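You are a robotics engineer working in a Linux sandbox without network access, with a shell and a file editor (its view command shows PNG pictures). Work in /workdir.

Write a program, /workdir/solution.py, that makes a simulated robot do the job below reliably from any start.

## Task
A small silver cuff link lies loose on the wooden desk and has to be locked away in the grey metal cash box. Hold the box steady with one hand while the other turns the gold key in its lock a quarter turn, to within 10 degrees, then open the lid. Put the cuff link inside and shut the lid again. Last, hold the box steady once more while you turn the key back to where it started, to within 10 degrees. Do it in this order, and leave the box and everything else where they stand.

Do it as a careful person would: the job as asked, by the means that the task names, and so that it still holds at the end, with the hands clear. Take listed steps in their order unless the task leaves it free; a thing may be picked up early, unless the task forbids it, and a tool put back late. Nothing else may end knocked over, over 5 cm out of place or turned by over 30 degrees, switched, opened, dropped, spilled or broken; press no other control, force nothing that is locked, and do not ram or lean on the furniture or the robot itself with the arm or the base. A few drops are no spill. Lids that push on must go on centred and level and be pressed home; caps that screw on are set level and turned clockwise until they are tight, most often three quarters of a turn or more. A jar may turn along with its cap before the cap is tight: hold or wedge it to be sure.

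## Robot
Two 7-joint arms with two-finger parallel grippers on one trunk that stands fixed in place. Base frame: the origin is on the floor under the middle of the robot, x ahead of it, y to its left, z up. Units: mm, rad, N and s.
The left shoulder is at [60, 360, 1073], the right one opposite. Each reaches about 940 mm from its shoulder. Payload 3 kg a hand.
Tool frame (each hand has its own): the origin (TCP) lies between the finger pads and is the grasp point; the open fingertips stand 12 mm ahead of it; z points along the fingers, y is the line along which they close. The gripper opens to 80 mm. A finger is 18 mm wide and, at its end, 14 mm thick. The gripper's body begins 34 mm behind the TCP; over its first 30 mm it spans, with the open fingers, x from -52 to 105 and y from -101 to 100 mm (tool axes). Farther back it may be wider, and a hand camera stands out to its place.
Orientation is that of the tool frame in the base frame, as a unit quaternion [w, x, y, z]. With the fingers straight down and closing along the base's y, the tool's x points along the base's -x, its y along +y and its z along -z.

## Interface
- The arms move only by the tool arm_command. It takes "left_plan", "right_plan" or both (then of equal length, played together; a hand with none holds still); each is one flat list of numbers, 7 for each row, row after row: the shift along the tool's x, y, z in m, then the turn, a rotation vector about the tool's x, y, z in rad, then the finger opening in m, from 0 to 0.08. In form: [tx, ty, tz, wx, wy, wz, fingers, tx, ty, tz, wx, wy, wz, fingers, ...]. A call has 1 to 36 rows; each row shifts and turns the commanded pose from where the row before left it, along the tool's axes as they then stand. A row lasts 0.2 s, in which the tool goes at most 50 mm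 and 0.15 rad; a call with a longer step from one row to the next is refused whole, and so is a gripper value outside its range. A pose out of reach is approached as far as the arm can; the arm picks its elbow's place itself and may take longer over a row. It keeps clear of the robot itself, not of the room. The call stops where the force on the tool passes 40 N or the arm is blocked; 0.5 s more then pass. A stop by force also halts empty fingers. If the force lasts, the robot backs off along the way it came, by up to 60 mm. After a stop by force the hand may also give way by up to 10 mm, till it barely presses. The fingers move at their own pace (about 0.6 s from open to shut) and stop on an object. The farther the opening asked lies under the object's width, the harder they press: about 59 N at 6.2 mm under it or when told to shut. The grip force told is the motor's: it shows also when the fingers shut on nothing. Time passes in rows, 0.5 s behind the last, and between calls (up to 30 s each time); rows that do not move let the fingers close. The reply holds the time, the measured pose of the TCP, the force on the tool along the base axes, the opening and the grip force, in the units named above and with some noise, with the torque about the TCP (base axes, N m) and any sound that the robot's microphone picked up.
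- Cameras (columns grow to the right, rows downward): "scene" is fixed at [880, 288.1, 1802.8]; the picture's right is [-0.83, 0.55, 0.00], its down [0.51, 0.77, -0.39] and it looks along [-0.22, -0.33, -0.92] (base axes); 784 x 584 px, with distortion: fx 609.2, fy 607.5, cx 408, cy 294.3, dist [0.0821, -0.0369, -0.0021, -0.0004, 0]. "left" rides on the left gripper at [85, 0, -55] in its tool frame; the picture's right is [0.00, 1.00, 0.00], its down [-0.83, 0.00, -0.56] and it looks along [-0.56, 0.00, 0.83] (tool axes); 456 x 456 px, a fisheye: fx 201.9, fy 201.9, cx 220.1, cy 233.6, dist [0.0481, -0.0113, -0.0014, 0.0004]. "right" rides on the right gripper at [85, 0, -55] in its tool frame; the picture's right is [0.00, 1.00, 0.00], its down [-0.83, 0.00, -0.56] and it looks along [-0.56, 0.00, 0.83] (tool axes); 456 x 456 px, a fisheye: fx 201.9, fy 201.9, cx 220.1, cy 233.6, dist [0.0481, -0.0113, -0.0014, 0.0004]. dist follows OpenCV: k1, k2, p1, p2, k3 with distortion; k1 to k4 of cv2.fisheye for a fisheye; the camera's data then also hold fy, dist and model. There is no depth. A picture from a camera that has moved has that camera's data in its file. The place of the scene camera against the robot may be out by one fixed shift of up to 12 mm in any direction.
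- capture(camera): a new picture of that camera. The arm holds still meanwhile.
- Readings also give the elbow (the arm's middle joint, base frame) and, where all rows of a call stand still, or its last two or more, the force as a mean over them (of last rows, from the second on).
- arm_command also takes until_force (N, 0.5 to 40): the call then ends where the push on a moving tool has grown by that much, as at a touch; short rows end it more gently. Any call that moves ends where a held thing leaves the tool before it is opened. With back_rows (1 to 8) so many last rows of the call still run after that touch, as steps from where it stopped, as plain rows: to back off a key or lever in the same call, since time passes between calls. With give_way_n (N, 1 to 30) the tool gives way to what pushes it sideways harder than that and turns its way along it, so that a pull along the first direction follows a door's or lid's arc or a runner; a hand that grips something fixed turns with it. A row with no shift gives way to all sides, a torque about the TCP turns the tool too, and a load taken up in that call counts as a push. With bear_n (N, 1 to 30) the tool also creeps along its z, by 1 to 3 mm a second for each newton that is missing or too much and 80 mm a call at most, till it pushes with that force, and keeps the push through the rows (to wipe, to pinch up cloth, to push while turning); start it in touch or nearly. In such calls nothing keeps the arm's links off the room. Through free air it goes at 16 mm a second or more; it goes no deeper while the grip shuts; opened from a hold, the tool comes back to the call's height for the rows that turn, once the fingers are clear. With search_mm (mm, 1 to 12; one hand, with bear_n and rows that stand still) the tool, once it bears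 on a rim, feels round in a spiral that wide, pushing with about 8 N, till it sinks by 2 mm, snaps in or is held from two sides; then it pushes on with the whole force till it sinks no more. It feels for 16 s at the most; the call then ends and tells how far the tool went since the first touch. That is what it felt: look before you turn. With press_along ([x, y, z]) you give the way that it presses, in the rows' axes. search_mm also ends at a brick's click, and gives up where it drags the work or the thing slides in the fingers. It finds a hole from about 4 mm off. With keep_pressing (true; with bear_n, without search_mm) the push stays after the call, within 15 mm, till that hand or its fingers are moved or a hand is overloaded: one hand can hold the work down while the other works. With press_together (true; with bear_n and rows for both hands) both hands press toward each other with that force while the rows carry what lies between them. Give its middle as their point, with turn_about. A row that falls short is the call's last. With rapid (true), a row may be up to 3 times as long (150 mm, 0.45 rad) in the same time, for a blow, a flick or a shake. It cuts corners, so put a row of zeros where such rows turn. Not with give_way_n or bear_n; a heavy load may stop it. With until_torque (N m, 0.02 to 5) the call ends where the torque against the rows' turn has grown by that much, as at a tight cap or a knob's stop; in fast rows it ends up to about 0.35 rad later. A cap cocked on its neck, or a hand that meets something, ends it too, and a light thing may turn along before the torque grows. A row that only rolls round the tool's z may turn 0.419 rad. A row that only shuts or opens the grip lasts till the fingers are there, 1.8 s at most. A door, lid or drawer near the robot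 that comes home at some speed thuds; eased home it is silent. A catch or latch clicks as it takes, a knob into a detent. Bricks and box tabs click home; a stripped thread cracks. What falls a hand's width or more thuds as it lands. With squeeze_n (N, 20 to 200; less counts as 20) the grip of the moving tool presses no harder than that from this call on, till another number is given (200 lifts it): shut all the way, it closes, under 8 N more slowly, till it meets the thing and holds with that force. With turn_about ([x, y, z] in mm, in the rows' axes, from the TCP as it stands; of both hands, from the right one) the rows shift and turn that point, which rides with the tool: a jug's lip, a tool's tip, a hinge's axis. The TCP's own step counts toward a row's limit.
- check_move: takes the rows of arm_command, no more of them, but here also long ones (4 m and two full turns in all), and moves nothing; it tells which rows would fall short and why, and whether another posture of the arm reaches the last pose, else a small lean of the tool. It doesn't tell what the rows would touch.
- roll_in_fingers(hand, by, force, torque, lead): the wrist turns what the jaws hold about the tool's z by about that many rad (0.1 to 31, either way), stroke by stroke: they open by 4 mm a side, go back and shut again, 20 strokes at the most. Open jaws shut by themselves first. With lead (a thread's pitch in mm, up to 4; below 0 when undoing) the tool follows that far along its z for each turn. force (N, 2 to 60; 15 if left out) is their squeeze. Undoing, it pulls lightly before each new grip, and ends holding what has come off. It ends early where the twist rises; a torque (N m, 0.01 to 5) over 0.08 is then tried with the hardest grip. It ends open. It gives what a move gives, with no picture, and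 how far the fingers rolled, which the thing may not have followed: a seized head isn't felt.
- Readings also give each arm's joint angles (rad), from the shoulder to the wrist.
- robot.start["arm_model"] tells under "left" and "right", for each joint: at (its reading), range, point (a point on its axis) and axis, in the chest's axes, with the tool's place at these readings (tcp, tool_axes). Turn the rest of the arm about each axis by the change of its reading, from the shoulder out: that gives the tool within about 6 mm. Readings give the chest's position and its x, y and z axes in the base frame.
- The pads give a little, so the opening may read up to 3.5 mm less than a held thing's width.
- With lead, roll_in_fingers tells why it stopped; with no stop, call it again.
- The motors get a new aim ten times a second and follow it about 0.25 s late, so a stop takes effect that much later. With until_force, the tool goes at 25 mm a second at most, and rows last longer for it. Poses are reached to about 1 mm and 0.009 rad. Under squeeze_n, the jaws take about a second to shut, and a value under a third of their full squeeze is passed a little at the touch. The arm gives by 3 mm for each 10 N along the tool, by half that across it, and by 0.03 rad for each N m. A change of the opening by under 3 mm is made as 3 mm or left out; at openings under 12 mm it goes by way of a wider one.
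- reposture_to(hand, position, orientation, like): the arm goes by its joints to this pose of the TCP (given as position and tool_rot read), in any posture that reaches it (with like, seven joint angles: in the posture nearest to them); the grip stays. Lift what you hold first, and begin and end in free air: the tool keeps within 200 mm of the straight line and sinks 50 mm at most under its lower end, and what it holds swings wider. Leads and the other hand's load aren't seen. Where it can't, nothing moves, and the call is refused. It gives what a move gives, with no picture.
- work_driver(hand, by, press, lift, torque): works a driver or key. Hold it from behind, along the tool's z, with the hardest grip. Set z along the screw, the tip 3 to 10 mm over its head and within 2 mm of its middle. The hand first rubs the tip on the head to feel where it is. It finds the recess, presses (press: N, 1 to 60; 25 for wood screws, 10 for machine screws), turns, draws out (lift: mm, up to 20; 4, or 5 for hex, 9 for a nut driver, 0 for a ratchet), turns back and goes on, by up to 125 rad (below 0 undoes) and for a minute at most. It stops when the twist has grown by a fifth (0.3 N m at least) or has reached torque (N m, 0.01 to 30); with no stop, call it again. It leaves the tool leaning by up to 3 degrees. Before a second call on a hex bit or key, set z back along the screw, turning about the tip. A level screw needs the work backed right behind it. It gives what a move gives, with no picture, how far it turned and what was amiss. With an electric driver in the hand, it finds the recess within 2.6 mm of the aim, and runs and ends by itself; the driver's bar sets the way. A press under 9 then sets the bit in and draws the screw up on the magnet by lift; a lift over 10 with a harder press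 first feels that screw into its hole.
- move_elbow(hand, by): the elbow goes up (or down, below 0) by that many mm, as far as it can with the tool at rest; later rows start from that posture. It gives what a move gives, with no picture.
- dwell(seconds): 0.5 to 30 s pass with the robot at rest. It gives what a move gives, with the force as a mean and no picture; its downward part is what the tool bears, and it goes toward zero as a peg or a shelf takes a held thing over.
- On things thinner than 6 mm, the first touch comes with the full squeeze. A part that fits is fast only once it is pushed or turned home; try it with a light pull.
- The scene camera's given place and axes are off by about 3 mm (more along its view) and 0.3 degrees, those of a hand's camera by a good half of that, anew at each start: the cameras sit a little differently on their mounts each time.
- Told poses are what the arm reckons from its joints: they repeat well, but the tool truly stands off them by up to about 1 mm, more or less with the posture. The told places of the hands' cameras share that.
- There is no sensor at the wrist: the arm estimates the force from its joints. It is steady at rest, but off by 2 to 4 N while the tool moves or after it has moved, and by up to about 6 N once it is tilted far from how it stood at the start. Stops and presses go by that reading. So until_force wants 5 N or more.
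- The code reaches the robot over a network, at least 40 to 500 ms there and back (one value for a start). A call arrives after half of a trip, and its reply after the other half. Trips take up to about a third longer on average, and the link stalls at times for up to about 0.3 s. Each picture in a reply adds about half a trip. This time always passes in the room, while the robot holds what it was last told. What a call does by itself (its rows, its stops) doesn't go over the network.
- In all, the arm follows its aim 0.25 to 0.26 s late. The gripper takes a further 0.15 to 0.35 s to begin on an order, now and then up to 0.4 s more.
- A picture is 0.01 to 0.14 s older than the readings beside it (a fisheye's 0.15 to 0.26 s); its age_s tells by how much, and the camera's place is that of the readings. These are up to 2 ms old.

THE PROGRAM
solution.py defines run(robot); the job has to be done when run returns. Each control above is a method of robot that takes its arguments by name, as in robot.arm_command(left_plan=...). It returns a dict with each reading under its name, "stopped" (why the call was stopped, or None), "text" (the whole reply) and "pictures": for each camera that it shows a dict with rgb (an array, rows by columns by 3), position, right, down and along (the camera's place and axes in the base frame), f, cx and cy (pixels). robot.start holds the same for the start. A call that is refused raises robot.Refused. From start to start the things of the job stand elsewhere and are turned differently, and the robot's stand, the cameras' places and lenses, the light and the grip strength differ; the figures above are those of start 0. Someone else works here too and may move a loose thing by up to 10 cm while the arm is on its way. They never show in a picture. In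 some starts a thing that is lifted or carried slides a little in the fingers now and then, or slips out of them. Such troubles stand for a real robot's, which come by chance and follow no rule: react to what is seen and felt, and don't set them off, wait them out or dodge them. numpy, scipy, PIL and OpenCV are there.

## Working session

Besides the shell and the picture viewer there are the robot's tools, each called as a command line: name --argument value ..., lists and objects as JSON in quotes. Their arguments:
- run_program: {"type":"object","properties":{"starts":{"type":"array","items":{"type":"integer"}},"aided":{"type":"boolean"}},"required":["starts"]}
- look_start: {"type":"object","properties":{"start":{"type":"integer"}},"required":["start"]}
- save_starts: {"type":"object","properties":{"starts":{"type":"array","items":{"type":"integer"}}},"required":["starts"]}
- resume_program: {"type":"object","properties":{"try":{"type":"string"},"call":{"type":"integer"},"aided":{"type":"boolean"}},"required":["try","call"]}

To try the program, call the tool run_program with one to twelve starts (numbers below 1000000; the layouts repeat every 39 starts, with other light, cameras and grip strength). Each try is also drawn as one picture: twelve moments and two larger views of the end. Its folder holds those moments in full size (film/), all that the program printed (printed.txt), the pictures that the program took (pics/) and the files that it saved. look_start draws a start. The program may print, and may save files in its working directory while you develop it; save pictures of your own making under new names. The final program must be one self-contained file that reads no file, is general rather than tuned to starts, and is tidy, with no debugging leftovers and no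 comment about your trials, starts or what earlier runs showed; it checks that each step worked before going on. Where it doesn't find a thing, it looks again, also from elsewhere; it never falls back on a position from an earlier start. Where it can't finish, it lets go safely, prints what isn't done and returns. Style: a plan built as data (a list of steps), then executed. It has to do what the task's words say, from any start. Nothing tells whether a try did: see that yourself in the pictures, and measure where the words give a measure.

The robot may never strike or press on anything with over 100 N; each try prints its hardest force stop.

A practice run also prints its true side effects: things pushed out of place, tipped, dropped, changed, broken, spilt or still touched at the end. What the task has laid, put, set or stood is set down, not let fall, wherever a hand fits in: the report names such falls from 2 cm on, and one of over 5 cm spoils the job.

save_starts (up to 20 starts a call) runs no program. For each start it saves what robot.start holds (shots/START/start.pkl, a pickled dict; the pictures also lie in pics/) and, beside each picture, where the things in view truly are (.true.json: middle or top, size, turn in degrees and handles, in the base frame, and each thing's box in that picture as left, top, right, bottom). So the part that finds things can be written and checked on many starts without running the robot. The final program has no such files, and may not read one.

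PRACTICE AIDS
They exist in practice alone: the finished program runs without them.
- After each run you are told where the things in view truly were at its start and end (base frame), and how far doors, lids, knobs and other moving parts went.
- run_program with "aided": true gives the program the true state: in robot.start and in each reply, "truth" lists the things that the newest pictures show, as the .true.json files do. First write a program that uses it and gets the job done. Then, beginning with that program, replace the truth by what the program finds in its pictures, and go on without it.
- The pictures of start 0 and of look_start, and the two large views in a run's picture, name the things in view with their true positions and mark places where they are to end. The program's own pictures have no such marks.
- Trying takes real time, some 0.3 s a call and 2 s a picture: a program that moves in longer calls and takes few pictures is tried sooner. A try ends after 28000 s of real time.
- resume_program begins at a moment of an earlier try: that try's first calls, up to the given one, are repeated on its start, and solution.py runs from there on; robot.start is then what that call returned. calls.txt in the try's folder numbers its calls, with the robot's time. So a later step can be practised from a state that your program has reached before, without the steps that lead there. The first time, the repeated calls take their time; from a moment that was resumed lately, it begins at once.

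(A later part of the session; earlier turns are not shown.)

```bash
cd /workdir; cat src/i_job.py
```

```text
# ---------------------------------------------------------------- the job

LOCKED, UNLOCKED = 0.0, 90.0
OUTWARD = {"left": 1, "right": -1}


class Worker:
    """What is known of the desk, and the ways of getting about and looking that all steps use."""

    def __init__(self, robot):
        self.robot, self.hands = robot, Hands(robot)
        self.planner = Planner(self.hands.arms, lambda points: np.full(points.shape[:-1], 1e3))
        self.mounts, self.scene_shift, self.views = {}, np.zeros(3), []
        self.box, self.lid = None, 0.0

    def solids(self, hand, desk=True):
        """What a hand has to keep clear of, besides the room."""
        things = [] if self.box is None else box_solids(self.box, self.lid) + [desk_solid(self.box)] * desk
        return things + self.hands.solids(OTHER[hand])

    def go(self, hand, poses, step=8.0, **options):
        stop = self.hands.move(hand, poses, step, **options)
        if stop:
            raise Trouble(f"the {hand} hand was stopped: {stop}")

    def travel(self, hand, tool, posture=None):
        """Goes through free air to a pose."""
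        arm = self.hands.arms[hand]
        posture = arm.solve(tool[None])[0][0] if posture is None else posture
        route = self.planner.route(hand, self.hands.joints(hand), posture, self.solids(hand))
        if route is None:
            raise Trouble(f"there is no free way for the {hand} arm")
        stages = [q for a, b in zip(route, route[1:]) for q in np.linspace(a, b, int(np.abs(b - a).max()) + 2)[1:]]
        for q, there in zip(stages, [arm.tool_at(q) for q in stages[:-1]] + [tool]):
            stop = self.hands.reposture(hand, there, q)
            if stop:
                raise Trouble(f"the {hand} arm was stopped on its way: {stop}")

    def approach(self, way):
        if abs(self.hands.asked[way.hand] - way.opening) > 1:
            self.hands.grip(way.hand, way.opening)
        self.travel(way.hand, way.path[0], way.postures[0])

    def park(self, *hands):
        for hand in hands:
            home = pose((400, 330 * OUTWARD[hand], 1150), pointing(-EZ, -EX))
            if np.linalg.norm(self.hands.tool(hand)[:3, 3] - home[:3, 3]) > 10:
                self.travel(hand, home)

    def shot(self, hand):
        self.hands.rest(hand, 1)
        return self.robot.capture(camera=hand)["pictures"][hand]

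    def picture(self, hand):
        data = self.shot(hand)
        return Picture(data, self.hands.tool(hand) @ self.mounts[hand], self.hands.width(hand))

    def scene(self):
        data = self.robot.capture(camera="scene")["pictures"]["scene"]
        return Picture(data, shifted(told_frame(data), self.scene_shift))

    def look(self, hands, target, sides, far, within=50):
        """Pictures of a target from about the given sides and distance, each by the hand that gets there best."""
        pictures = []
        for side in sides:
            ways = [self.planner.look(hand, target, side, far, self.solids(hand), within) for hand in hands]
            if any(ways):
                way = min(filter(None, ways), key=lambda way: way.cost)
                self.park(*(hand for hand in hands if hand != way.hand))
                self.approach(way)
                pictures.append(self.picture(way.hand))
        return pictures


class Job(Worker):
    """The steps. Each checks its own work, and raises Trouble where that fails."""

    def __init__(self, robot):
        super().__init__(robot)
        self.key, self.failed = None, []            # the key's angle if it is known; kinds of strokes that have failed
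        self.hold = self.free_force = None          # the way of the hand that steadies the box; its reading in free air
        self.swing, self.holds_lid = None, False    # the way to swing the lid
        self.link, self.guesses = None, []          # where the link lies if that is known, and where it may lie
        self.place = None                           # the way to set the link down

    # -------- looking round

    def survey(self):
        """Draws both hands back, and takes five pictures with each, to find the box and what is in the way."""
        hands, points, views = self.hands, [], []
        axes = turn(EY, -40) @ pointing(-EZ, -EX)
        right, down, _ = (axes @ LENS_AXES).T
        stands = {hand: pose((430, 235 * OUTWARD[hand], 1190), axes) for hand in HANDS}
        for hand in HANDS:
            hands.grip(hand, WIDE_OPEN)
            self.travel(hand, stands[hand])
        for hand in HANDS:
            shots, tools = [], []
            for by in (right, down, -right, -down, 0 * down):
                self.go(hand, [shifted(stands[hand], 65 * by)], 40)
                shots.append(self.shot(hand))
                tools.append(hands.tool(hand))
            self.mounts[hand] = camera_mount(shots, tools[-1])
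            views.append([Picture(data, tool @ self.mounts[hand], WIDE_OPEN) for data, tool in zip(shots, tools)])
            found = stereo_points(views[-1][-1:] + views[-1][:-1])
            points.append(found[distance(found, hands.solids(OTHER[hand])) > 50])
        middles, scene = [pictures[-1] for pictures in views], self.scene()
        fits = [fit_box(middles, guess, 12) for guess in box_guesses(middles + [scene], 2)]
        self.box = fits[int(fits[1][1] > fits[0][1] + 0.08)][0]
        if self.box[:3, 0] @ self.box[:3, 3] > 0:
            self.box = self.box @ HALF_TURN
        self.scene_shift += (self.box - fit_box([scene], self.box, 14)[0])[:3, 3]
        points = np.vstack(points)
        outline = [block(self.box, (-FRONT - 12, -SIDE, 0), (FRONT + 12, SIDE, BAR_TOP))]
        self.planner.room = Room(points[distance(points, outline) > 22])
        spots = [spot for pictures in views for spot in self.spots(pictures, np.array([750, 100, DESK]), (300, 650), 2.5)]
        self.guesses = [place for _, place in sorted(spots, key=lambda spot: -spot[0])]
        self.views = middles
        self.park(*HANDS)

    def read_key(self, hands):
        """Looks at the box's front, corrects the box's pose, and tells the key's angle, or None if no key shows."""
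        sides = [self.box[:3, :3] @ (1, side, 1.1) for side in (-0.6, 0.6)]
        pictures = self.look(hands, carry(self.box, KEY), sides, 165)
        box, fit = fit_box(pictures, self.box, 9)
        if fit > 0.38:
            self.box = box
        angle, fit, aside = fit_key(pictures, self.box)
        if fit < 0.36:
            return None
        self.box = self.box @ pose(0.7 * aside * EY)
        return float(np.clip(angle, LOCKED, UNLOCKED))

    def find_key(self):
        """Looks for the key on both long sides of the box; if it is on neither, the box is looked for anew."""
        self.release()
        for _ in range(2):
            self.key = self.read_key(HANDS)
            if self.key is not None:
                return
            self.box = self.box @ HALF_TURN
        self.park(*HANDS)
        self.survey()
        raise Trouble("no key was to be seen on the box")

    def spots(self, pictures, centre, half, step):
        def bare(points):
            room = self.planner.room
            return (distance(points, body_solids(self.box)) > 6) & (room(points) > 12) & (room.margin(points) > -60)

        return link_spots(pictures, centre, half, step, bare)

    def scan(self, hands, centre, far):
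        """Spots round a centre that look like the link from three sides."""
        pictures = self.look(hands, centre, [EZ + 0.45 * side for side in (EY, -EX, -EY)], far, 24)
        return self.spots(pictures, centre, 0.7 * far, far / 160) if len(pictures) > 2 else []

    def find_link(self, hands=HANDS):
        """Looks closely at the likely spots; if the link is at none, looks over the desk from elsewhere for more."""
        areas = self.guesses[:1] + [np.array([720, y, DESK]) for y in (350, 0, -300)]
        for area in [None, *areas]:
            guesses = self.guesses if area is None else [place for _, place in self.scan(hands, area, 380)]
            found = []
            for guess in guesses[:3]:
                if not found or max(found, key=lambda spot: spot[0])[0] < 0.25:
                    found += self.scan(hands, guess, 190)
            if any(likeness > 0.1 for likeness, _ in found):
                self.link = max(found, key=lambda spot: spot[0])[1]
                return
        raise Trouble("the cuff link is not to be seen")

    # -------- the key

    def steady(self, way):
        """Sets a hand's open fingertips on the lid."""
        hands, hand = self.hands, way.hand
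        self.approach(way)
        self.go(hand, [shifted(way.path[1], 8 * EZ)], 10)
        self.hold, self.free_force = way, hands.force(hand)
        hands.nudge(hand, -16 * EZ, 2, until_force=6)
        hands.bear(hand, -15 * EZ, self.free_force, 4)
        if not -10 < (hands.tool(hand) - way.path[1])[2, 3] < 4:
            raise Trouble("the shut lid is not where the hand feels for it")

    def release(self):
        if self.hold:
            way, self.hold = self.hold, None
            self.hands.bear(way.hand, -4 * EZ, self.free_force)
            self.hands.nudge(way.hand, 15 * EZ, 5)
            self.hands.move(way.hand, [way.path[0]])

    def pinch(self, way):
        hands, hand = self.hands, way.hand
        first, last, lean, flip = way.detail.rolls
        hands.bear(self.hold.hand, -18 * EZ, self.free_force)
        self.go(hand, [way.path[1] @ pose(-6 * EZ)], 6)
        self.go(hand, [way.path[1]], 3)
        hands.grip(hand, 0)
        hands.rest(hand)
        if first != last:
            rolls = np.linspace(first, last, abs(last - first) // 5 + 1)[1:]
            hands.move(hand, [self.box @ pinch_tool(roll, lean, flip) for roll in rolls], 5)
        hands.grip(hand, way.opening)
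        self.go(hand, [way.path[3]], 6)

    def press(self, way, sense):
        """Presses harder and harder, dragging the rim along a little, till the finger has gone the whole way."""
        hands, hand = self.hands, way.hand
        push, aim = self.box[:3, :3] @ way.detail.push, self.box[:3, :3] @ turn(EX, 15 * sense) @ way.detail.push
        hands.bear(self.hold.hand, -30 * EZ - 9 * aim * [1, 1, 0], self.free_force)
        self.go(hand, [way.path[1] @ pose(-6 * EZ)], 6)
        self.go(hand, [way.path[1], shifted(way.path[1], 2 * push)], 3)
        zero = hands.force(hand)
        most = 37.5 + min(zero @ aim, 0)
        for _ in range(20):
            force = zero - hands.force(hand)
            if force @ aim > most - 3 or (hands.tool(hand) - way.path[2])[:3, 3] @ push > 4:
                break
            missing = aim * min(max(force @ aim, 0) + 7, most) - force
            if hands.nudge(hand, 0.38 * missing / max(1, np.linalg.norm(missing) / 9), 2.5):
                break
        hands.bear(hand, 0 * EZ, zero, 6)
        hands.nudge(hand, -3 * push, 3)
        self.go(hand, [way.path[3]], 6)

    def turn_key(self, goal):
        """Stroke after stroke, with the other hand on the lid, till the key is seen to stand at the goal."""
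        for _ in range(14):
            if self.key is None:
                self.find_key()
            if abs(self.key - goal) <= 4.5:
                self.failed = []
                self.release()
                return self.park(*HANDS)
            before, sense = self.key, np.sign(goal - self.key)
            way, hold = self.planner.key(self.box, before, goal, self.hold, self.failed)
            if way is None:
                raise Trouble("no arm reaches the key")
            self.key, self.failed = None, self.failed + way.detail.kinds
            if not self.hold or (self.hold.hand, self.hold.detail) != (hold.hand, hold.detail):
                self.release()
                self.park(way.hand)
                self.steady(hold)
            self.approach(way)
            if way.detail.push is None:
                self.pinch(way)
            else:
                self.press(way, sense)
            self.key = self.read_key([way.hand])
            if self.key is not None and sense * (self.key - before) >= 6:
                del self.failed[-len(way.detail.kinds):]
        raise Trouble("the key does not turn far enough")

    # -------- the lid

    def read_lid(self, hand):
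        side = self.box[:3, 0] * 0.3 - unit(self.box[:3, 3] * [1, 1, 0]) + EZ
        return lid_angle(self.look([hand], carry(self.box, (-30, 0, 100)), [side], 330) + [self.scene()], self.box)

    def take_lid(self, way, at):
        """Comes in from one end of a swing's path, and takes the lid there."""
        self.go(way.hand, [at @ pose(-8 * EZ)], 6)
        self.go(way.hand, [at], 3)
        if way.detail.pinched and not 4 < self.hands.grip(way.hand, 0) < 13:
            raise Trouble("the fingers missed the lid's handle")
        self.holds_lid = True

    def lower_lid(self):
        """Goes back along the swing from wherever the hand holds the lid, and lets go."""
        way, hands = self.swing, self.hands
        nearest = np.linalg.norm((way.path[1:-1] - hands.tool(way.hand))[:, :3, 3], axis=1).argmin()
        hands.move(way.hand, way.path[nearest + 1:0:-1], 6)
        hands.grip(way.hand, way.opening)
        self.lid, self.holds_lid = 0.0, False
        self.go(way.hand, [way.path[0]], 6)

    def open_lid(self):
        """Lays the lid back on its stop, or holds it up where no arm can do that."""
        if self.lid or self.holds_lid:
            self.shut_lid()
        if self.link is None:
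            self.find_link()
        way, angle, self.place, _ = self.planner.lid_and_link(self.box, [self.link])
        if way is None:
            way, angle = self.make_room()
        self.swing = way
        self.park(OTHER[way.hand])
        self.approach(way)
        self.take_lid(way, way.path[1])
        self.go(way.hand, way.path[2:-1])
        self.lid = angle
        if angle == LID_STOP:
            self.hands.grip(way.hand, way.opening)
            self.holds_lid = False
            self.go(way.hand, [way.path[-1]], 4)
            self.park(OTHER[self.place.hand])
        if self.read_lid(self.place.hand) < angle - 20:
            self.lid = 0.0
            raise Trouble("the lid did not come up")

    def shut_lid(self):
        """Goes back along the way that opened the lid."""
        way = self.swing
        self.park(OTHER[way.hand])
        if self.lid == LID_STOP and not self.holds_lid:
            self.approach(way._replace(path=way.path[::-1], postures=way.postures[::-1]))
            self.take_lid(way, way.path[-2])
        if self.holds_lid:
            self.lower_lid()
        angle = self.read_lid(way.hand)
        if angle > 6:
            self.lid = LID_STOP if angle > LID_LEANS else angle
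            raise Trouble("the lid is not shut")

    # -------- the cuff link

    def haul(self, way):
        """Takes the link by its top, carries it along a way and sets it down."""
        hands, hand = self.hands, way.hand
        spot, self.link, self.guesses = self.link, None, [self.link]
        self.approach(way)
        self.go(hand, [way.path[1] @ pose(-25 * EZ)], 10)
        there = self.spots([self.picture(hand)], spot, 10, 1.0)
        if not there or there[0][0] < 0.08:
            raise Trouble("the cuff link has gone from its place")
        self.go(hand, [way.path[1]], 5)
        hands.grip(hand, 0)
        hands.rest(hand)
        if not 1 < hands.width(hand) < 30:
            raise Trouble("the fingers missed the cuff link")
        stop = hands.move(hand, [*way.path[2:-1], shifted(way.path[-1], 12 * EZ)], 12)
        self.guesses = [hands.tool(hand)[:3, 3] * [1, 1, 0] + DESK * EZ]
        if stop or hands.width(hand) < 1:
            raise Trouble("the cuff link has slipped from the fingers")
        hands.move(hand, [shifted(way.path[-1], -EZ)], 3, until_force=7)
        hands.grip(hand, LINK_FREE)
        self.go(hand, [way.path[-2]])

    def make_room(self):
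        """Moves the link to where it can be reached with the lid open; tells the lid's way and angle for that."""
        def free(points):
            gap = np.minimum(distance(points, box_solids(self.box, LID_STOP)), self.planner.room(points))
            return (gap > 70) & (self.planner.room.margin(points) > 35)

        swing, angle, self.place, spot = self.planner.lid_and_link(self.box, bare_spots(self.views, self.link, free)[:8])
        for hand in HANDS if swing else ():
            self.park(OTHER[hand])
            solids = self.solids(hand, desk=False)
            place = self.planner.desk_place(hand, spot, solids)
            way = place and self.planner.carry_link(place, self.link, self.box, solids)
            if way:
                self.haul(way)
                self.find_link([hand])
                return swing, angle
        raise Trouble("the arms do not reach the lid, the cuff link and the inside of the box in turn")

    def put_link(self):
        if self.link is None:
            self.find_link([self.place.hand])
        way = self.planner.carry_link(self.place, self.link, self.box, self.solids(self.place.hand, desk=False))
        if way is None:
            self.open_lid()
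            raise Trouble("the open lid was in the way")
        self.haul(way)

    # -------- the end

    def back_off(self):
        """Lets go of all but a raised lid, and draws the hands back from whatever they are at."""
        self.release()
        for hand in HANDS:
            tool = self.hands.tool(hand)
            if not (self.holds_lid and self.swing.hand == hand) and tool[2, 3] < DESK + 260:
                self.hands.grip(hand, max(self.hands.asked[hand], LINK_FREE))
                self.hands.move(hand, [tool @ pose(-45 * EZ)], 6)

    def clear_hands(self):
        if self.holds_lid:
            self.park(OTHER[self.swing.hand])
            self.lower_lid()
        self.park(*HANDS)


Step = collections.namedtuple("Step", "what action arguments tries")

CLEAR_HANDS = Step("clear the hands", Job.clear_hands, (), 2)
PLAN = [
    Step("find the cash box", Job.survey, (), 2),
    Step("find the cuff link", Job.find_link, (), 2),
    Step("find the key", Job.find_key, (), 2),
    Step("turn the key a quarter turn", Job.turn_key, (UNLOCKED,), 4),
    Step("open the lid", Job.open_lid, (), 3),
    Step("put the cuff link in the box", Job.put_link, (), 6),
    Step("shut the lid", Job.shut_lid, (), 3),
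    Step("find the key again", Job.find_key, (), 2),
    Step("turn the key back", Job.turn_key, (LOCKED,), 4),
    CLEAR_HANDS,
]


def attempt(job, step):
    for tries in range(step.tries):
        try:
            if tries:
                job.back_off()
            step.action(job, *step.arguments)
            return True
        except (Trouble, job.robot.Refused) as trouble:
            print(f"Trying to {step.what}: {trouble}")
    return False


def run(robot):
    job = Job(robot)
    for done, step in enumerate(PLAN):
        if not attempt(job, step):
            attempt(job, Step("let go", Job.back_off, (), 1))
            attempt(job, CLEAR_HANDS)
            print("Not done:", "; ".join(step.what for step in PLAN[done:]))
            return
    print("The cuff link is locked away.")
```

```bash
cd /workdir; cat src/f_eyes.py src/g_room.py src/h_find.py
```

```text
# ---------------------------------------------------------------- pictures

DESK = 760.0


def told_frame(data):
    return pose(data["position"], np.column_stack([data["right"], data["down"], data["along"]]))


class Picture:
    """A picture with its camera's pose and lens. For a hand's camera, opening is that of its fingers."""

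    def __init__(self, data, frame, opening=None):
        self.rgb = np.asarray(data["rgb"], np.float32)
        self.frame, self.position, self.opening = frame, frame[:3, 3], opening
        self.focal, self.centre = np.array([data["f"], data["fy"]]), np.array([data["cx"], data["cy"]])
        self.dist, self.fisheye = np.array(data["dist"], float), data["model"] == "fisheye"

    def pixels(self, points):
        x, y, z = np.moveaxis(carry(inverse(self.frame), points), -1, 0)
        k = self.dist
        if self.fisheye:
            r = np.hypot(x, y) + 1e-9
            t = np.arctan2(r, z)
            gain = t * np.polyval([*k[3::-1], 1], t * t) / r
            u, v = x * gain, y * gain
        else:
            x, y = x / np.maximum(z, 1), y / np.maximum(z, 1)
            r2 = x * x + y * y
            gain = np.polyval([k[4], k[1], k[0], 1], np.minimum(r2, 1))
            u = x * gain + 2 * k[2] * x * y + k[3] * (r2 + 2 * x * x)
            v = y * gain + 2 * k[3] * x * y + k[2] * (r2 + 2 * y * y)
        return np.stack([u, v], -1) * self.focal + self.centre

    def shows(self, points):
        """Whether points are in view, and not behind the camera's own hand."""
        pixels = self.pixels(points)
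        seen = ((pixels > 2) & (pixels < np.array(self.rgb.shape[1::-1]) - 3)).all(-1)
        if self.opening is not None:
            x, y, z = np.moveaxis(carry(inverse(self.frame), points) @ LENS_AXES.T, -1, 0)
            steps = LENS[0] / np.maximum(-x, 1e-3)
            across, ahead = np.abs(y * steps), LENS[2] + z * steps
            finger = (ahead < 27) & (across > self.opening / 2 - 9) & (across < self.opening / 2 + 36)
            seen &= ~(finger | (ahead < -22)) & (np.linalg.norm(pixels - self.centre, axis=-1) < 1.06 * self.focal[0])
        return seen

    def colours(self, points):
        """The colours at points, given as an array of rows and columns."""
        u, v = np.moveaxis(np.float32(self.pixels(points)), -1, 0)
        return cv2.remap(self.rgb, u, v, cv2.INTER_CUBIC, borderMode=cv2.BORDER_REPLICATE)


def level_grid(centre, half, step):
    """A level grid of points round a centre."""
    x, y = np.meshgrid(*(np.arange(-h, h + step / 2, step) for h in np.broadcast_to(half, 2)), indexing="ij")
    return np.stack([x, y, 0 * x], -1) + centre


def warmth(colours):
    """About 0.4 for wood and brass, and about 0 for grey and white."""
    return (colours[..., 0] - colours[..., 2]) / (colours.sum(-1) + 20)


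def edge_profiles(picture, points, ways, lines, offsets):
    """How well an edge, or a thin dark line, shows at offsets across each point; and the directions of the offsets."""
    across = unit(np.cross(ways, points - picture.position))
    pixel = np.linalg.norm(points - picture.position, axis=1)[:, None] / picture.focal[0]

    def colours(pixels):
        spots = points[:, None] + (offsets + pixels * pixel)[..., None] * across[:, None]
        colour = sum(picture.colours(spots + k * pixel[..., None] * ways[:, None]) for k in (-1, 0, 1)).clip(0) / 3
        return np.stack([np.log(colour.mean(-1) + 20), 3 * warmth(colour)], -1)

    dark = np.minimum(colours(-1.7), colours(1.7))[..., 0] - colours(0)[..., 0]
    strength = np.where(lines[:, None], 3 * dark.clip(0), np.linalg.norm(colours(1) - colours(-1), axis=-1))
    return strength / (strength + 0.25), across


def fit_edges(pictures, frame, edges, spread, freedoms=np.eye(6)[:3]):
    """Moves a frame in three ways, by about the spread at most, till its edges fit the pictures; tells how well.

    For an eye, edges gives points, the edges' directions there, and which of them are thin dark lines.
    """
    moves = np.array(list(itertools.product(np.linspace(-1, 1, 13), repeat=3)))
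    while True:
        offsets, profiles, levers = np.linspace(-3, 3, 97) * spread, [], []
        for picture in pictures:
            points, ways, lines = edges(carry(inverse(frame), picture.position))
            seen = picture.shows(carry(frame, points))
            if seen.any():
                profile, across = edge_profiles(picture, carry(frame, points[seen]), ways[seen] @ frame[:3, :3].T,
                                                lines[seen], offsets)
                across = across @ frame[:3, :3]
                profiles.append(profile)
                levers.append(np.hstack([across, np.cross(points[seen], across)]) @ freedoms.T)
        if not profiles:
            return frame, 0.0
        profiles, levers = np.vstack(profiles), np.vstack(levers)
        scores = profiles[np.arange(len(levers)), np.int32(48.5 + 16 * moves @ levers.T).clip(0, 96)].mean(1)
        move = spread * moves[scores.argmax()] @ freedoms
        frame = frame @ pose(move[:3], Rotation.from_rotvec(move[3:]).as_matrix())
        if spread < 2:
            return frame, scores.max()
        spread /= 3


def finger_edges(_):
    """The outlines of the open fingers and their dark pads, as the hand's camera sees them."""
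    ends = np.array([[(49.4, -4), (49.4, 9)], [(54.7, -4), (54.7, 9)], [(40, 10.4), (54, 10.4)],
                     [(56.3, -5.5), (66.5, -20.5)], [(47.5, -5.5), (39.8, -13.5)], [(33.5, -14), (38.5, -14)]])
    ends = np.insert(np.vstack([ends, ends * [-1, 1]]), 0, FINGER_WIDE / 2, axis=2)
    points = np.linspace(ends[:, 0], ends[:, 1], 8).reshape(-1, 3)
    return points, np.tile(unit(ends[:, 1] - ends[:, 0]), (8, 1)), np.zeros(len(points), bool)


def camera_mount(shots, tool):
    """The pose of a hand's camera in the tool's frame, corrected by where its pictures show the open fingers."""
    told = inverse(tool) @ told_frame(shots[-1])
    return inverse(fit_edges([Picture(data, told) for data in shots], np.eye(4), finger_edges, 5.5)[0]) @ told


# ---------------------------------------------------------------- the room

def stereo_points(pictures, focal=170.0, half=270):
    """Points of the room, from pictures that one camera took at places side by side, facing the same way."""
    first = pictures[0]
    u, v = np.meshgrid(np.arange(-half, half + 1.0), np.arange(-half, half / 2))
    rays = np.stack([u / focal, v / focal, np.ones_like(u)], -1) @ first.frame[:3, :3].T
    flat, size = [], u.shape[::-1]
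    for picture in pictures:
        far = picture.position + 1000 * rays
        colour = np.log(picture.colours(far).clip(0) + 25)
        detail = cv2.GaussianBlur(colour, (0, 0), 0.7) - cv2.GaussianBlur(colour, (0, 0), 2.5)
        seen = cv2.erode(np.uint8(picture.shows(far)), np.ones((7, 7))) > 0
        flat.append((detail, np.float32(seen)))

    def window(image):
        return cv2.GaussianBlur(image, (0, 0), 2.0)

    def energy(image):
        return window((image * image).sum(-1))

    own, nearness, costs = energy(flat[0][0]), np.arange(0, 1 / 150, 1 / 14000), []
    for near in nearness:
        misses = []
        for picture, (detail, seen) in zip(pictures[1:], flat[1:]):
            x, y, _ = carry(inverse(first.frame), picture.position) * near * focal
            shift = np.float32([[1, 0, x], [0, 1, y]])
            detail = cv2.warpAffine(detail, shift, size)
            miss = energy(detail - flat[0][0]) / (energy(detail) + own + 1e-4)
            misses.append(np.where(cv2.warpAffine(seen, shift, size) > 0.99, miss, 1))
        costs.append((np.minimum(misses[0], misses[2]) + np.minimum(misses[1], misses[3])) / 2)
    costs = np.array(costs)
    best = costs.argmin(0).clip(1, len(costs) - 2)
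    before, least, after = (np.take_along_axis(costs, (best + k)[None], 0)[0] for k in (-1, 0, 1))
    rival = np.where(np.abs(np.arange(len(costs))[:, None, None] - best) > 3, costs, 1).min(0)
    near = (best + ((before - after) / (2 * (before + after - 2 * least) + 1e-6)).clip(-1, 1)) * nearness[1]
    slope = ndimage.gaussian_gradient_magnitude(flat[0][0].sum(-1), 0.8)
    sure = (flat[0][1] > 0) & (own > 6e-4) & (slope > 0.5 * ndimage.maximum_filter(slope, 7))
    sure &= (least < 0.2) & (rival > 2 * least + 0.03) & (near > 1 / 1500)
    return first.position + rays[sure] / near[sure, None]


class Room:
    """Tells the distance to whatever stands on the desk or hangs over it, and how far the desk's top reaches."""

    LOW, SIZE, STEP = np.array([200, -900, DESK]), (115, 190, 75), 10.0

    def __init__(self, points):
        counts = self.count(points[points[:, 2] > DESK + 22])
        taken = (counts > 0) & (27 * ndimage.uniform_filter(counts, 3) > 11.5)
        taken[..., :15] = np.maximum.accumulate(taken[..., 14::-1], 2)[..., ::-1]
        self.field = np.float32(self.STEP * ndimage.distance_transform_edt(~taken))
        level = self.count(points)[..., 0]
        cells = np.argwhere((level > 0) & (25 * ndimage.uniform_filter(level - counts[..., :12].sum(2), 5) > 8))
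        top = np.zeros(self.SIZE[:2], np.uint8)
        if len(cells):
            cv2.fillConvexPoly(top, cv2.convexHull(np.int32(cells[:, ::-1])), 1)
        self.top = self.STEP * (ndimage.distance_transform_edt(top) - ndimage.distance_transform_edt(1 - top))

    def count(self, points):
        cells = np.int32(np.round((points - self.LOW) / self.STEP))
        counts = np.zeros(self.SIZE, np.float32)
        np.add.at(counts, tuple(cells[((cells >= 0) & (cells < self.SIZE)).all(1)].T), 1)
        return counts

    def read(self, field, points):
        cells = np.moveaxis((points - self.LOW) / self.STEP, -1, 0)
        return ndimage.map_coordinates(field, cells[:field.ndim], order=1, mode="nearest")

    def __call__(self, points):
        return self.read(self.field, points) - 2

    def margin(self, points):
        """How far points lie within the edge of the desk."""
        return self.read(self.top, points) - self.STEP


# ---------------------------------------------------------------- finding the box

FOOT, SEAM, SHOULDER = 7.0, 52.0, 75.5      # heights of the edges that show; the lid is domed above the last
SKIN, CORNER = np.array([82.8, 124.5, 0.0]), 5.0


def box_guesses(pictures, most=4, step=6.0):
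    """Poses at which a grey top of the box's size shows in all pictures. Its front and back are not told apart."""
    grid = level_grid((750, 50, DESK + SHOULDER), (450, 750), step)
    grey, weight = 0, 1e-3
    for picture in pictures:
        colours, seen = picture.colours(grid), picture.shows(grid)
        grey = grey + seen * (1.3 - warmth(colours) / 0.2).clip(0, 1) * (colours.mean(-1) / 60).clip(0, 1)
        weight = weight + seen
    grey = np.float32(grey / weight) ** 2
    patch, scores = level_grid((0, 0, 0), 186, step), []
    for heading in range(0, 180, 4):
        out = (np.abs(patch @ turn(EZ, heading))[..., :2] - [FRONT, SIDE]).max(-1)
        inside, around = out < 0, (out > 0) & (out < 36)
        scores.append(cv2.filter2D(grey, -1, inside / inside.sum() - around / around.sum()))
    best, guesses = np.max(scores, 0), []
    for _ in range(most):
        at = np.unravel_index(best.argmax(), best.shape)
        guesses.append(pose(grid[at] - SHOULDER * EZ, turn(EZ, 4 * np.argmax([score[at] for score in scores]))))
        best[np.linalg.norm(grid - grid[at], axis=-1) < 80] = -1
    return guesses


def box_edges(eye):
    """The shut box's outline and seam as an eye sees them."""
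    edges = []
    for normal, way in ((EX, EY), (-EX, EY), (EY, EX), (-EY, EX)):
        line = normal * SKIN + np.arange(14 - SKIN @ way, SKIN @ way - 14, 4)[:, None] * way
        before = (eye - line[0]) @ normal
        if before < 0:
            dome = 5.5 * EZ - 10 * normal if eye[2] - SHOULDER < -0.55 * before else 0
            edges += [(point + SHOULDER * EZ + dome, way, False) for point in line]
        else:
            edges += [(point + FOOT * EZ, way, False) for point in line if abs(point[1]) > 20]
            edges += [(point + SEAM * EZ, way, True) for point in line if abs(point[1]) > 40 and normal[0] >= 0]
    for signs in itertools.product((-1, 1), (-1, 1), [0]):
        if np.prod(((eye - signs * SKIN) * signs)[:2]) < 0:
            centre = signs * (SKIN - CORNER)
            across = unit(np.cross(eye - centre, EZ))
            corner = centre + CORNER * across * np.sign(across @ signs)
            edges += [(corner + height * EZ, EZ, False) for height in np.arange(FOOT + 3, SHOULDER - 3, 3)]
    points, ways, lines = map(np.array, zip(*edges))
    return points - 0.8 * EX, ways, lines


def fit_box(pictures, box, spread):
    return fit_edges(pictures, box, box_edges, spread, np.array([(*EX, 0, 0, 0), (*EY, 0, 0, 0), (0, 0, 0, *EZ / SIDE)]))


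def key_edges(angle, eye):
    """The edges of the key's bow and of the lock's round boss as an eye sees them."""
    normal, view = key_way(angle + 90), eye - KEY
    arc = np.radians(np.arange(-126, 127, 7))[:, None]
    out = np.cos(arc) * EX + np.sin(arc) * key_way(angle)
    near, facing = BOW_THICK / 2 * np.sign(view @ normal) * normal, out[out @ view > 0]
    round_boss = key_way(np.arange(0, 360, 24))
    boss = KEY * (EY + EZ) + BOW * round_boss + np.where(round_boss @ view > 0, 82, 85)[:, None] * EX
    points = np.vstack([KEY + BOW * out + near, KEY + BOW * facing - near, boss])
    ways = np.vstack([np.cross(normal, out), np.cross(normal, facing), np.cross(EX, round_boss)])
    return points, ways, np.zeros(len(points), bool)


def fit_key(pictures, box):
    """The key's angle, how well it fits, and how far along the front the key lies from its place."""
    angles = np.arange(-4, 95, 2.0)
    fits = [fit_edges(pictures, box, functools.partial(key_edges, angle), 3.0) for angle in angles]
    scores = np.array([score for _, score in fits])
    best = scores.argmax()
    weights = np.exp((scores - scores[best]) / 0.006) * (np.abs(angles - angles[best]) <= 8)
    return np.average(angles, weights=weights), scores[best], (inverse(box) @ fits[best][0])[1, 3]


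def lid_edges(eye):
    """The lid's outline, in its own frame."""
    middle, half, edges = np.array([-0.8, 0, (SEAM + SHOULDER) / 2]), SKIN + EZ * (SHOULDER - SEAM) / 2, []
    for a, b in itertools.combinations([EX, -EX, EY, -EY, EZ, -EZ], 2):
        way = np.abs(np.cross(a, b))
        if way.any() and ((eye - middle - a * half) @ a) * ((eye - middle - b * half) @ b) < 0:
            edges += [(middle + (a + b) * half + k * way, way, False) for k in np.arange(8 - half @ way, half @ way - 6, 4)]
    return tuple(map(np.array, zip(*edges)))


def lid_angle(pictures, box):
    """How far the lid stands open."""
    angles = np.arange(0, LID_STOP + 4, 3)
    return angles[np.argmax([fit_edges(pictures, box @ lid_frame(angle), lid_edges, 1.9)[1] for angle in angles])]


# ---------------------------------------------------------------- finding the cuff link

def link_map(picture, grid, step):
    """How much each point of a level grid looks like the link: a small drab patch, alone on lighter or redder ground."""
    colours = cv2.GaussianBlur(np.log(picture.colours(grid).clip(0) + 15), (0, 0), 1.8 / step)

    def circle(radius, count):
        shifts = np.int32(np.round(key_way(np.arange(count) * 360 / count)[:, 1:] * radius / step))
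        return np.array([np.roll(colours, shift, (0, 1)) for shift in shifts])

    inner, outer, tone = circle(4.5, 6), circle(17, 20), np.float32([2, -1, 0])
    middle, ground = inner.mean(0), np.median(outer, 0)
    contrast = ground @ tone - np.sort(inner @ tone, 0)[-2]
    alone = np.sort(np.linalg.norm(outer - middle, axis=-1), 0)[1] / (0.6 * np.linalg.norm(ground - middle, axis=-1) + 0.03)
    rough = np.median(np.linalg.norm(outer - ground, axis=-1), 0)
    red, green, blue = np.moveaxis(middle, -1, 0)
    drab = ((0.5 - (red - green)) / 0.15).clip(0, 1) * ((green - blue - 0.05) / 0.15).clip(0, 1) * (red > green - 0.1)
    return (contrast / 0.4).clip(0, 1) * alone.clip(0, 1) * drab / (1 + (rough / 0.15) ** 2)


def link_spots(pictures, centre, half, step, free):
    """Places round a centre that look like the link: (likeness, place), the best first.

    They have to show at one place on the centre's level in several pictures, which things on other levels do not.
    """
    grid = level_grid(centre + 6 * EZ, np.add(half, 30), step)
    maps = np.array([cv2.GaussianBlur(link_map(picture, grid, step), (0, 0), 3 / step) for picture in pictures])
    maps = np.sort(maps * [picture.shows(grid) for picture in pictures], 0)[(len(pictures) - 1) // 3:]
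    likeness = maps[0] * free(grid) * (np.abs(grid - centre)[..., :2] <= half).all(-1)
    spots = []
    while len(spots) < 5 and likeness.max() > 0.02:
        at = np.unravel_index(likeness.argmax(), likeness.shape)
        gap = np.linalg.norm(grid - grid[at], axis=-1)
        spots.append((likeness[at], np.average(grid[gap < 14], 0, maps.mean(0)[gap < 14]) - 6 * EZ))
        likeness[gap < 30] = 0
    return spots


def bare_spots(pictures, near, free, step=4.0):
    """Spots on the desk's level round which a picture shows no edge, well apart, the nearest first."""
    grid, bare, spots = level_grid(near, 450, step), False, []
    for picture in pictures:
        slope = ndimage.gaussian_gradient_magnitude(np.log(picture.colours(grid).mean(-1).clip(0) + 15), 1)
        bare = bare | (step * ndimage.distance_transform_edt(picture.shows(grid) & (slope < 0.05)) > 34)
    for spot in sorted(grid[bare & free(grid)], key=lambda spot: np.linalg.norm(spot - near)):
        if all(np.linalg.norm(spot - other) > 70 for other in spots):
            spots.append(spot)
    return spots
```

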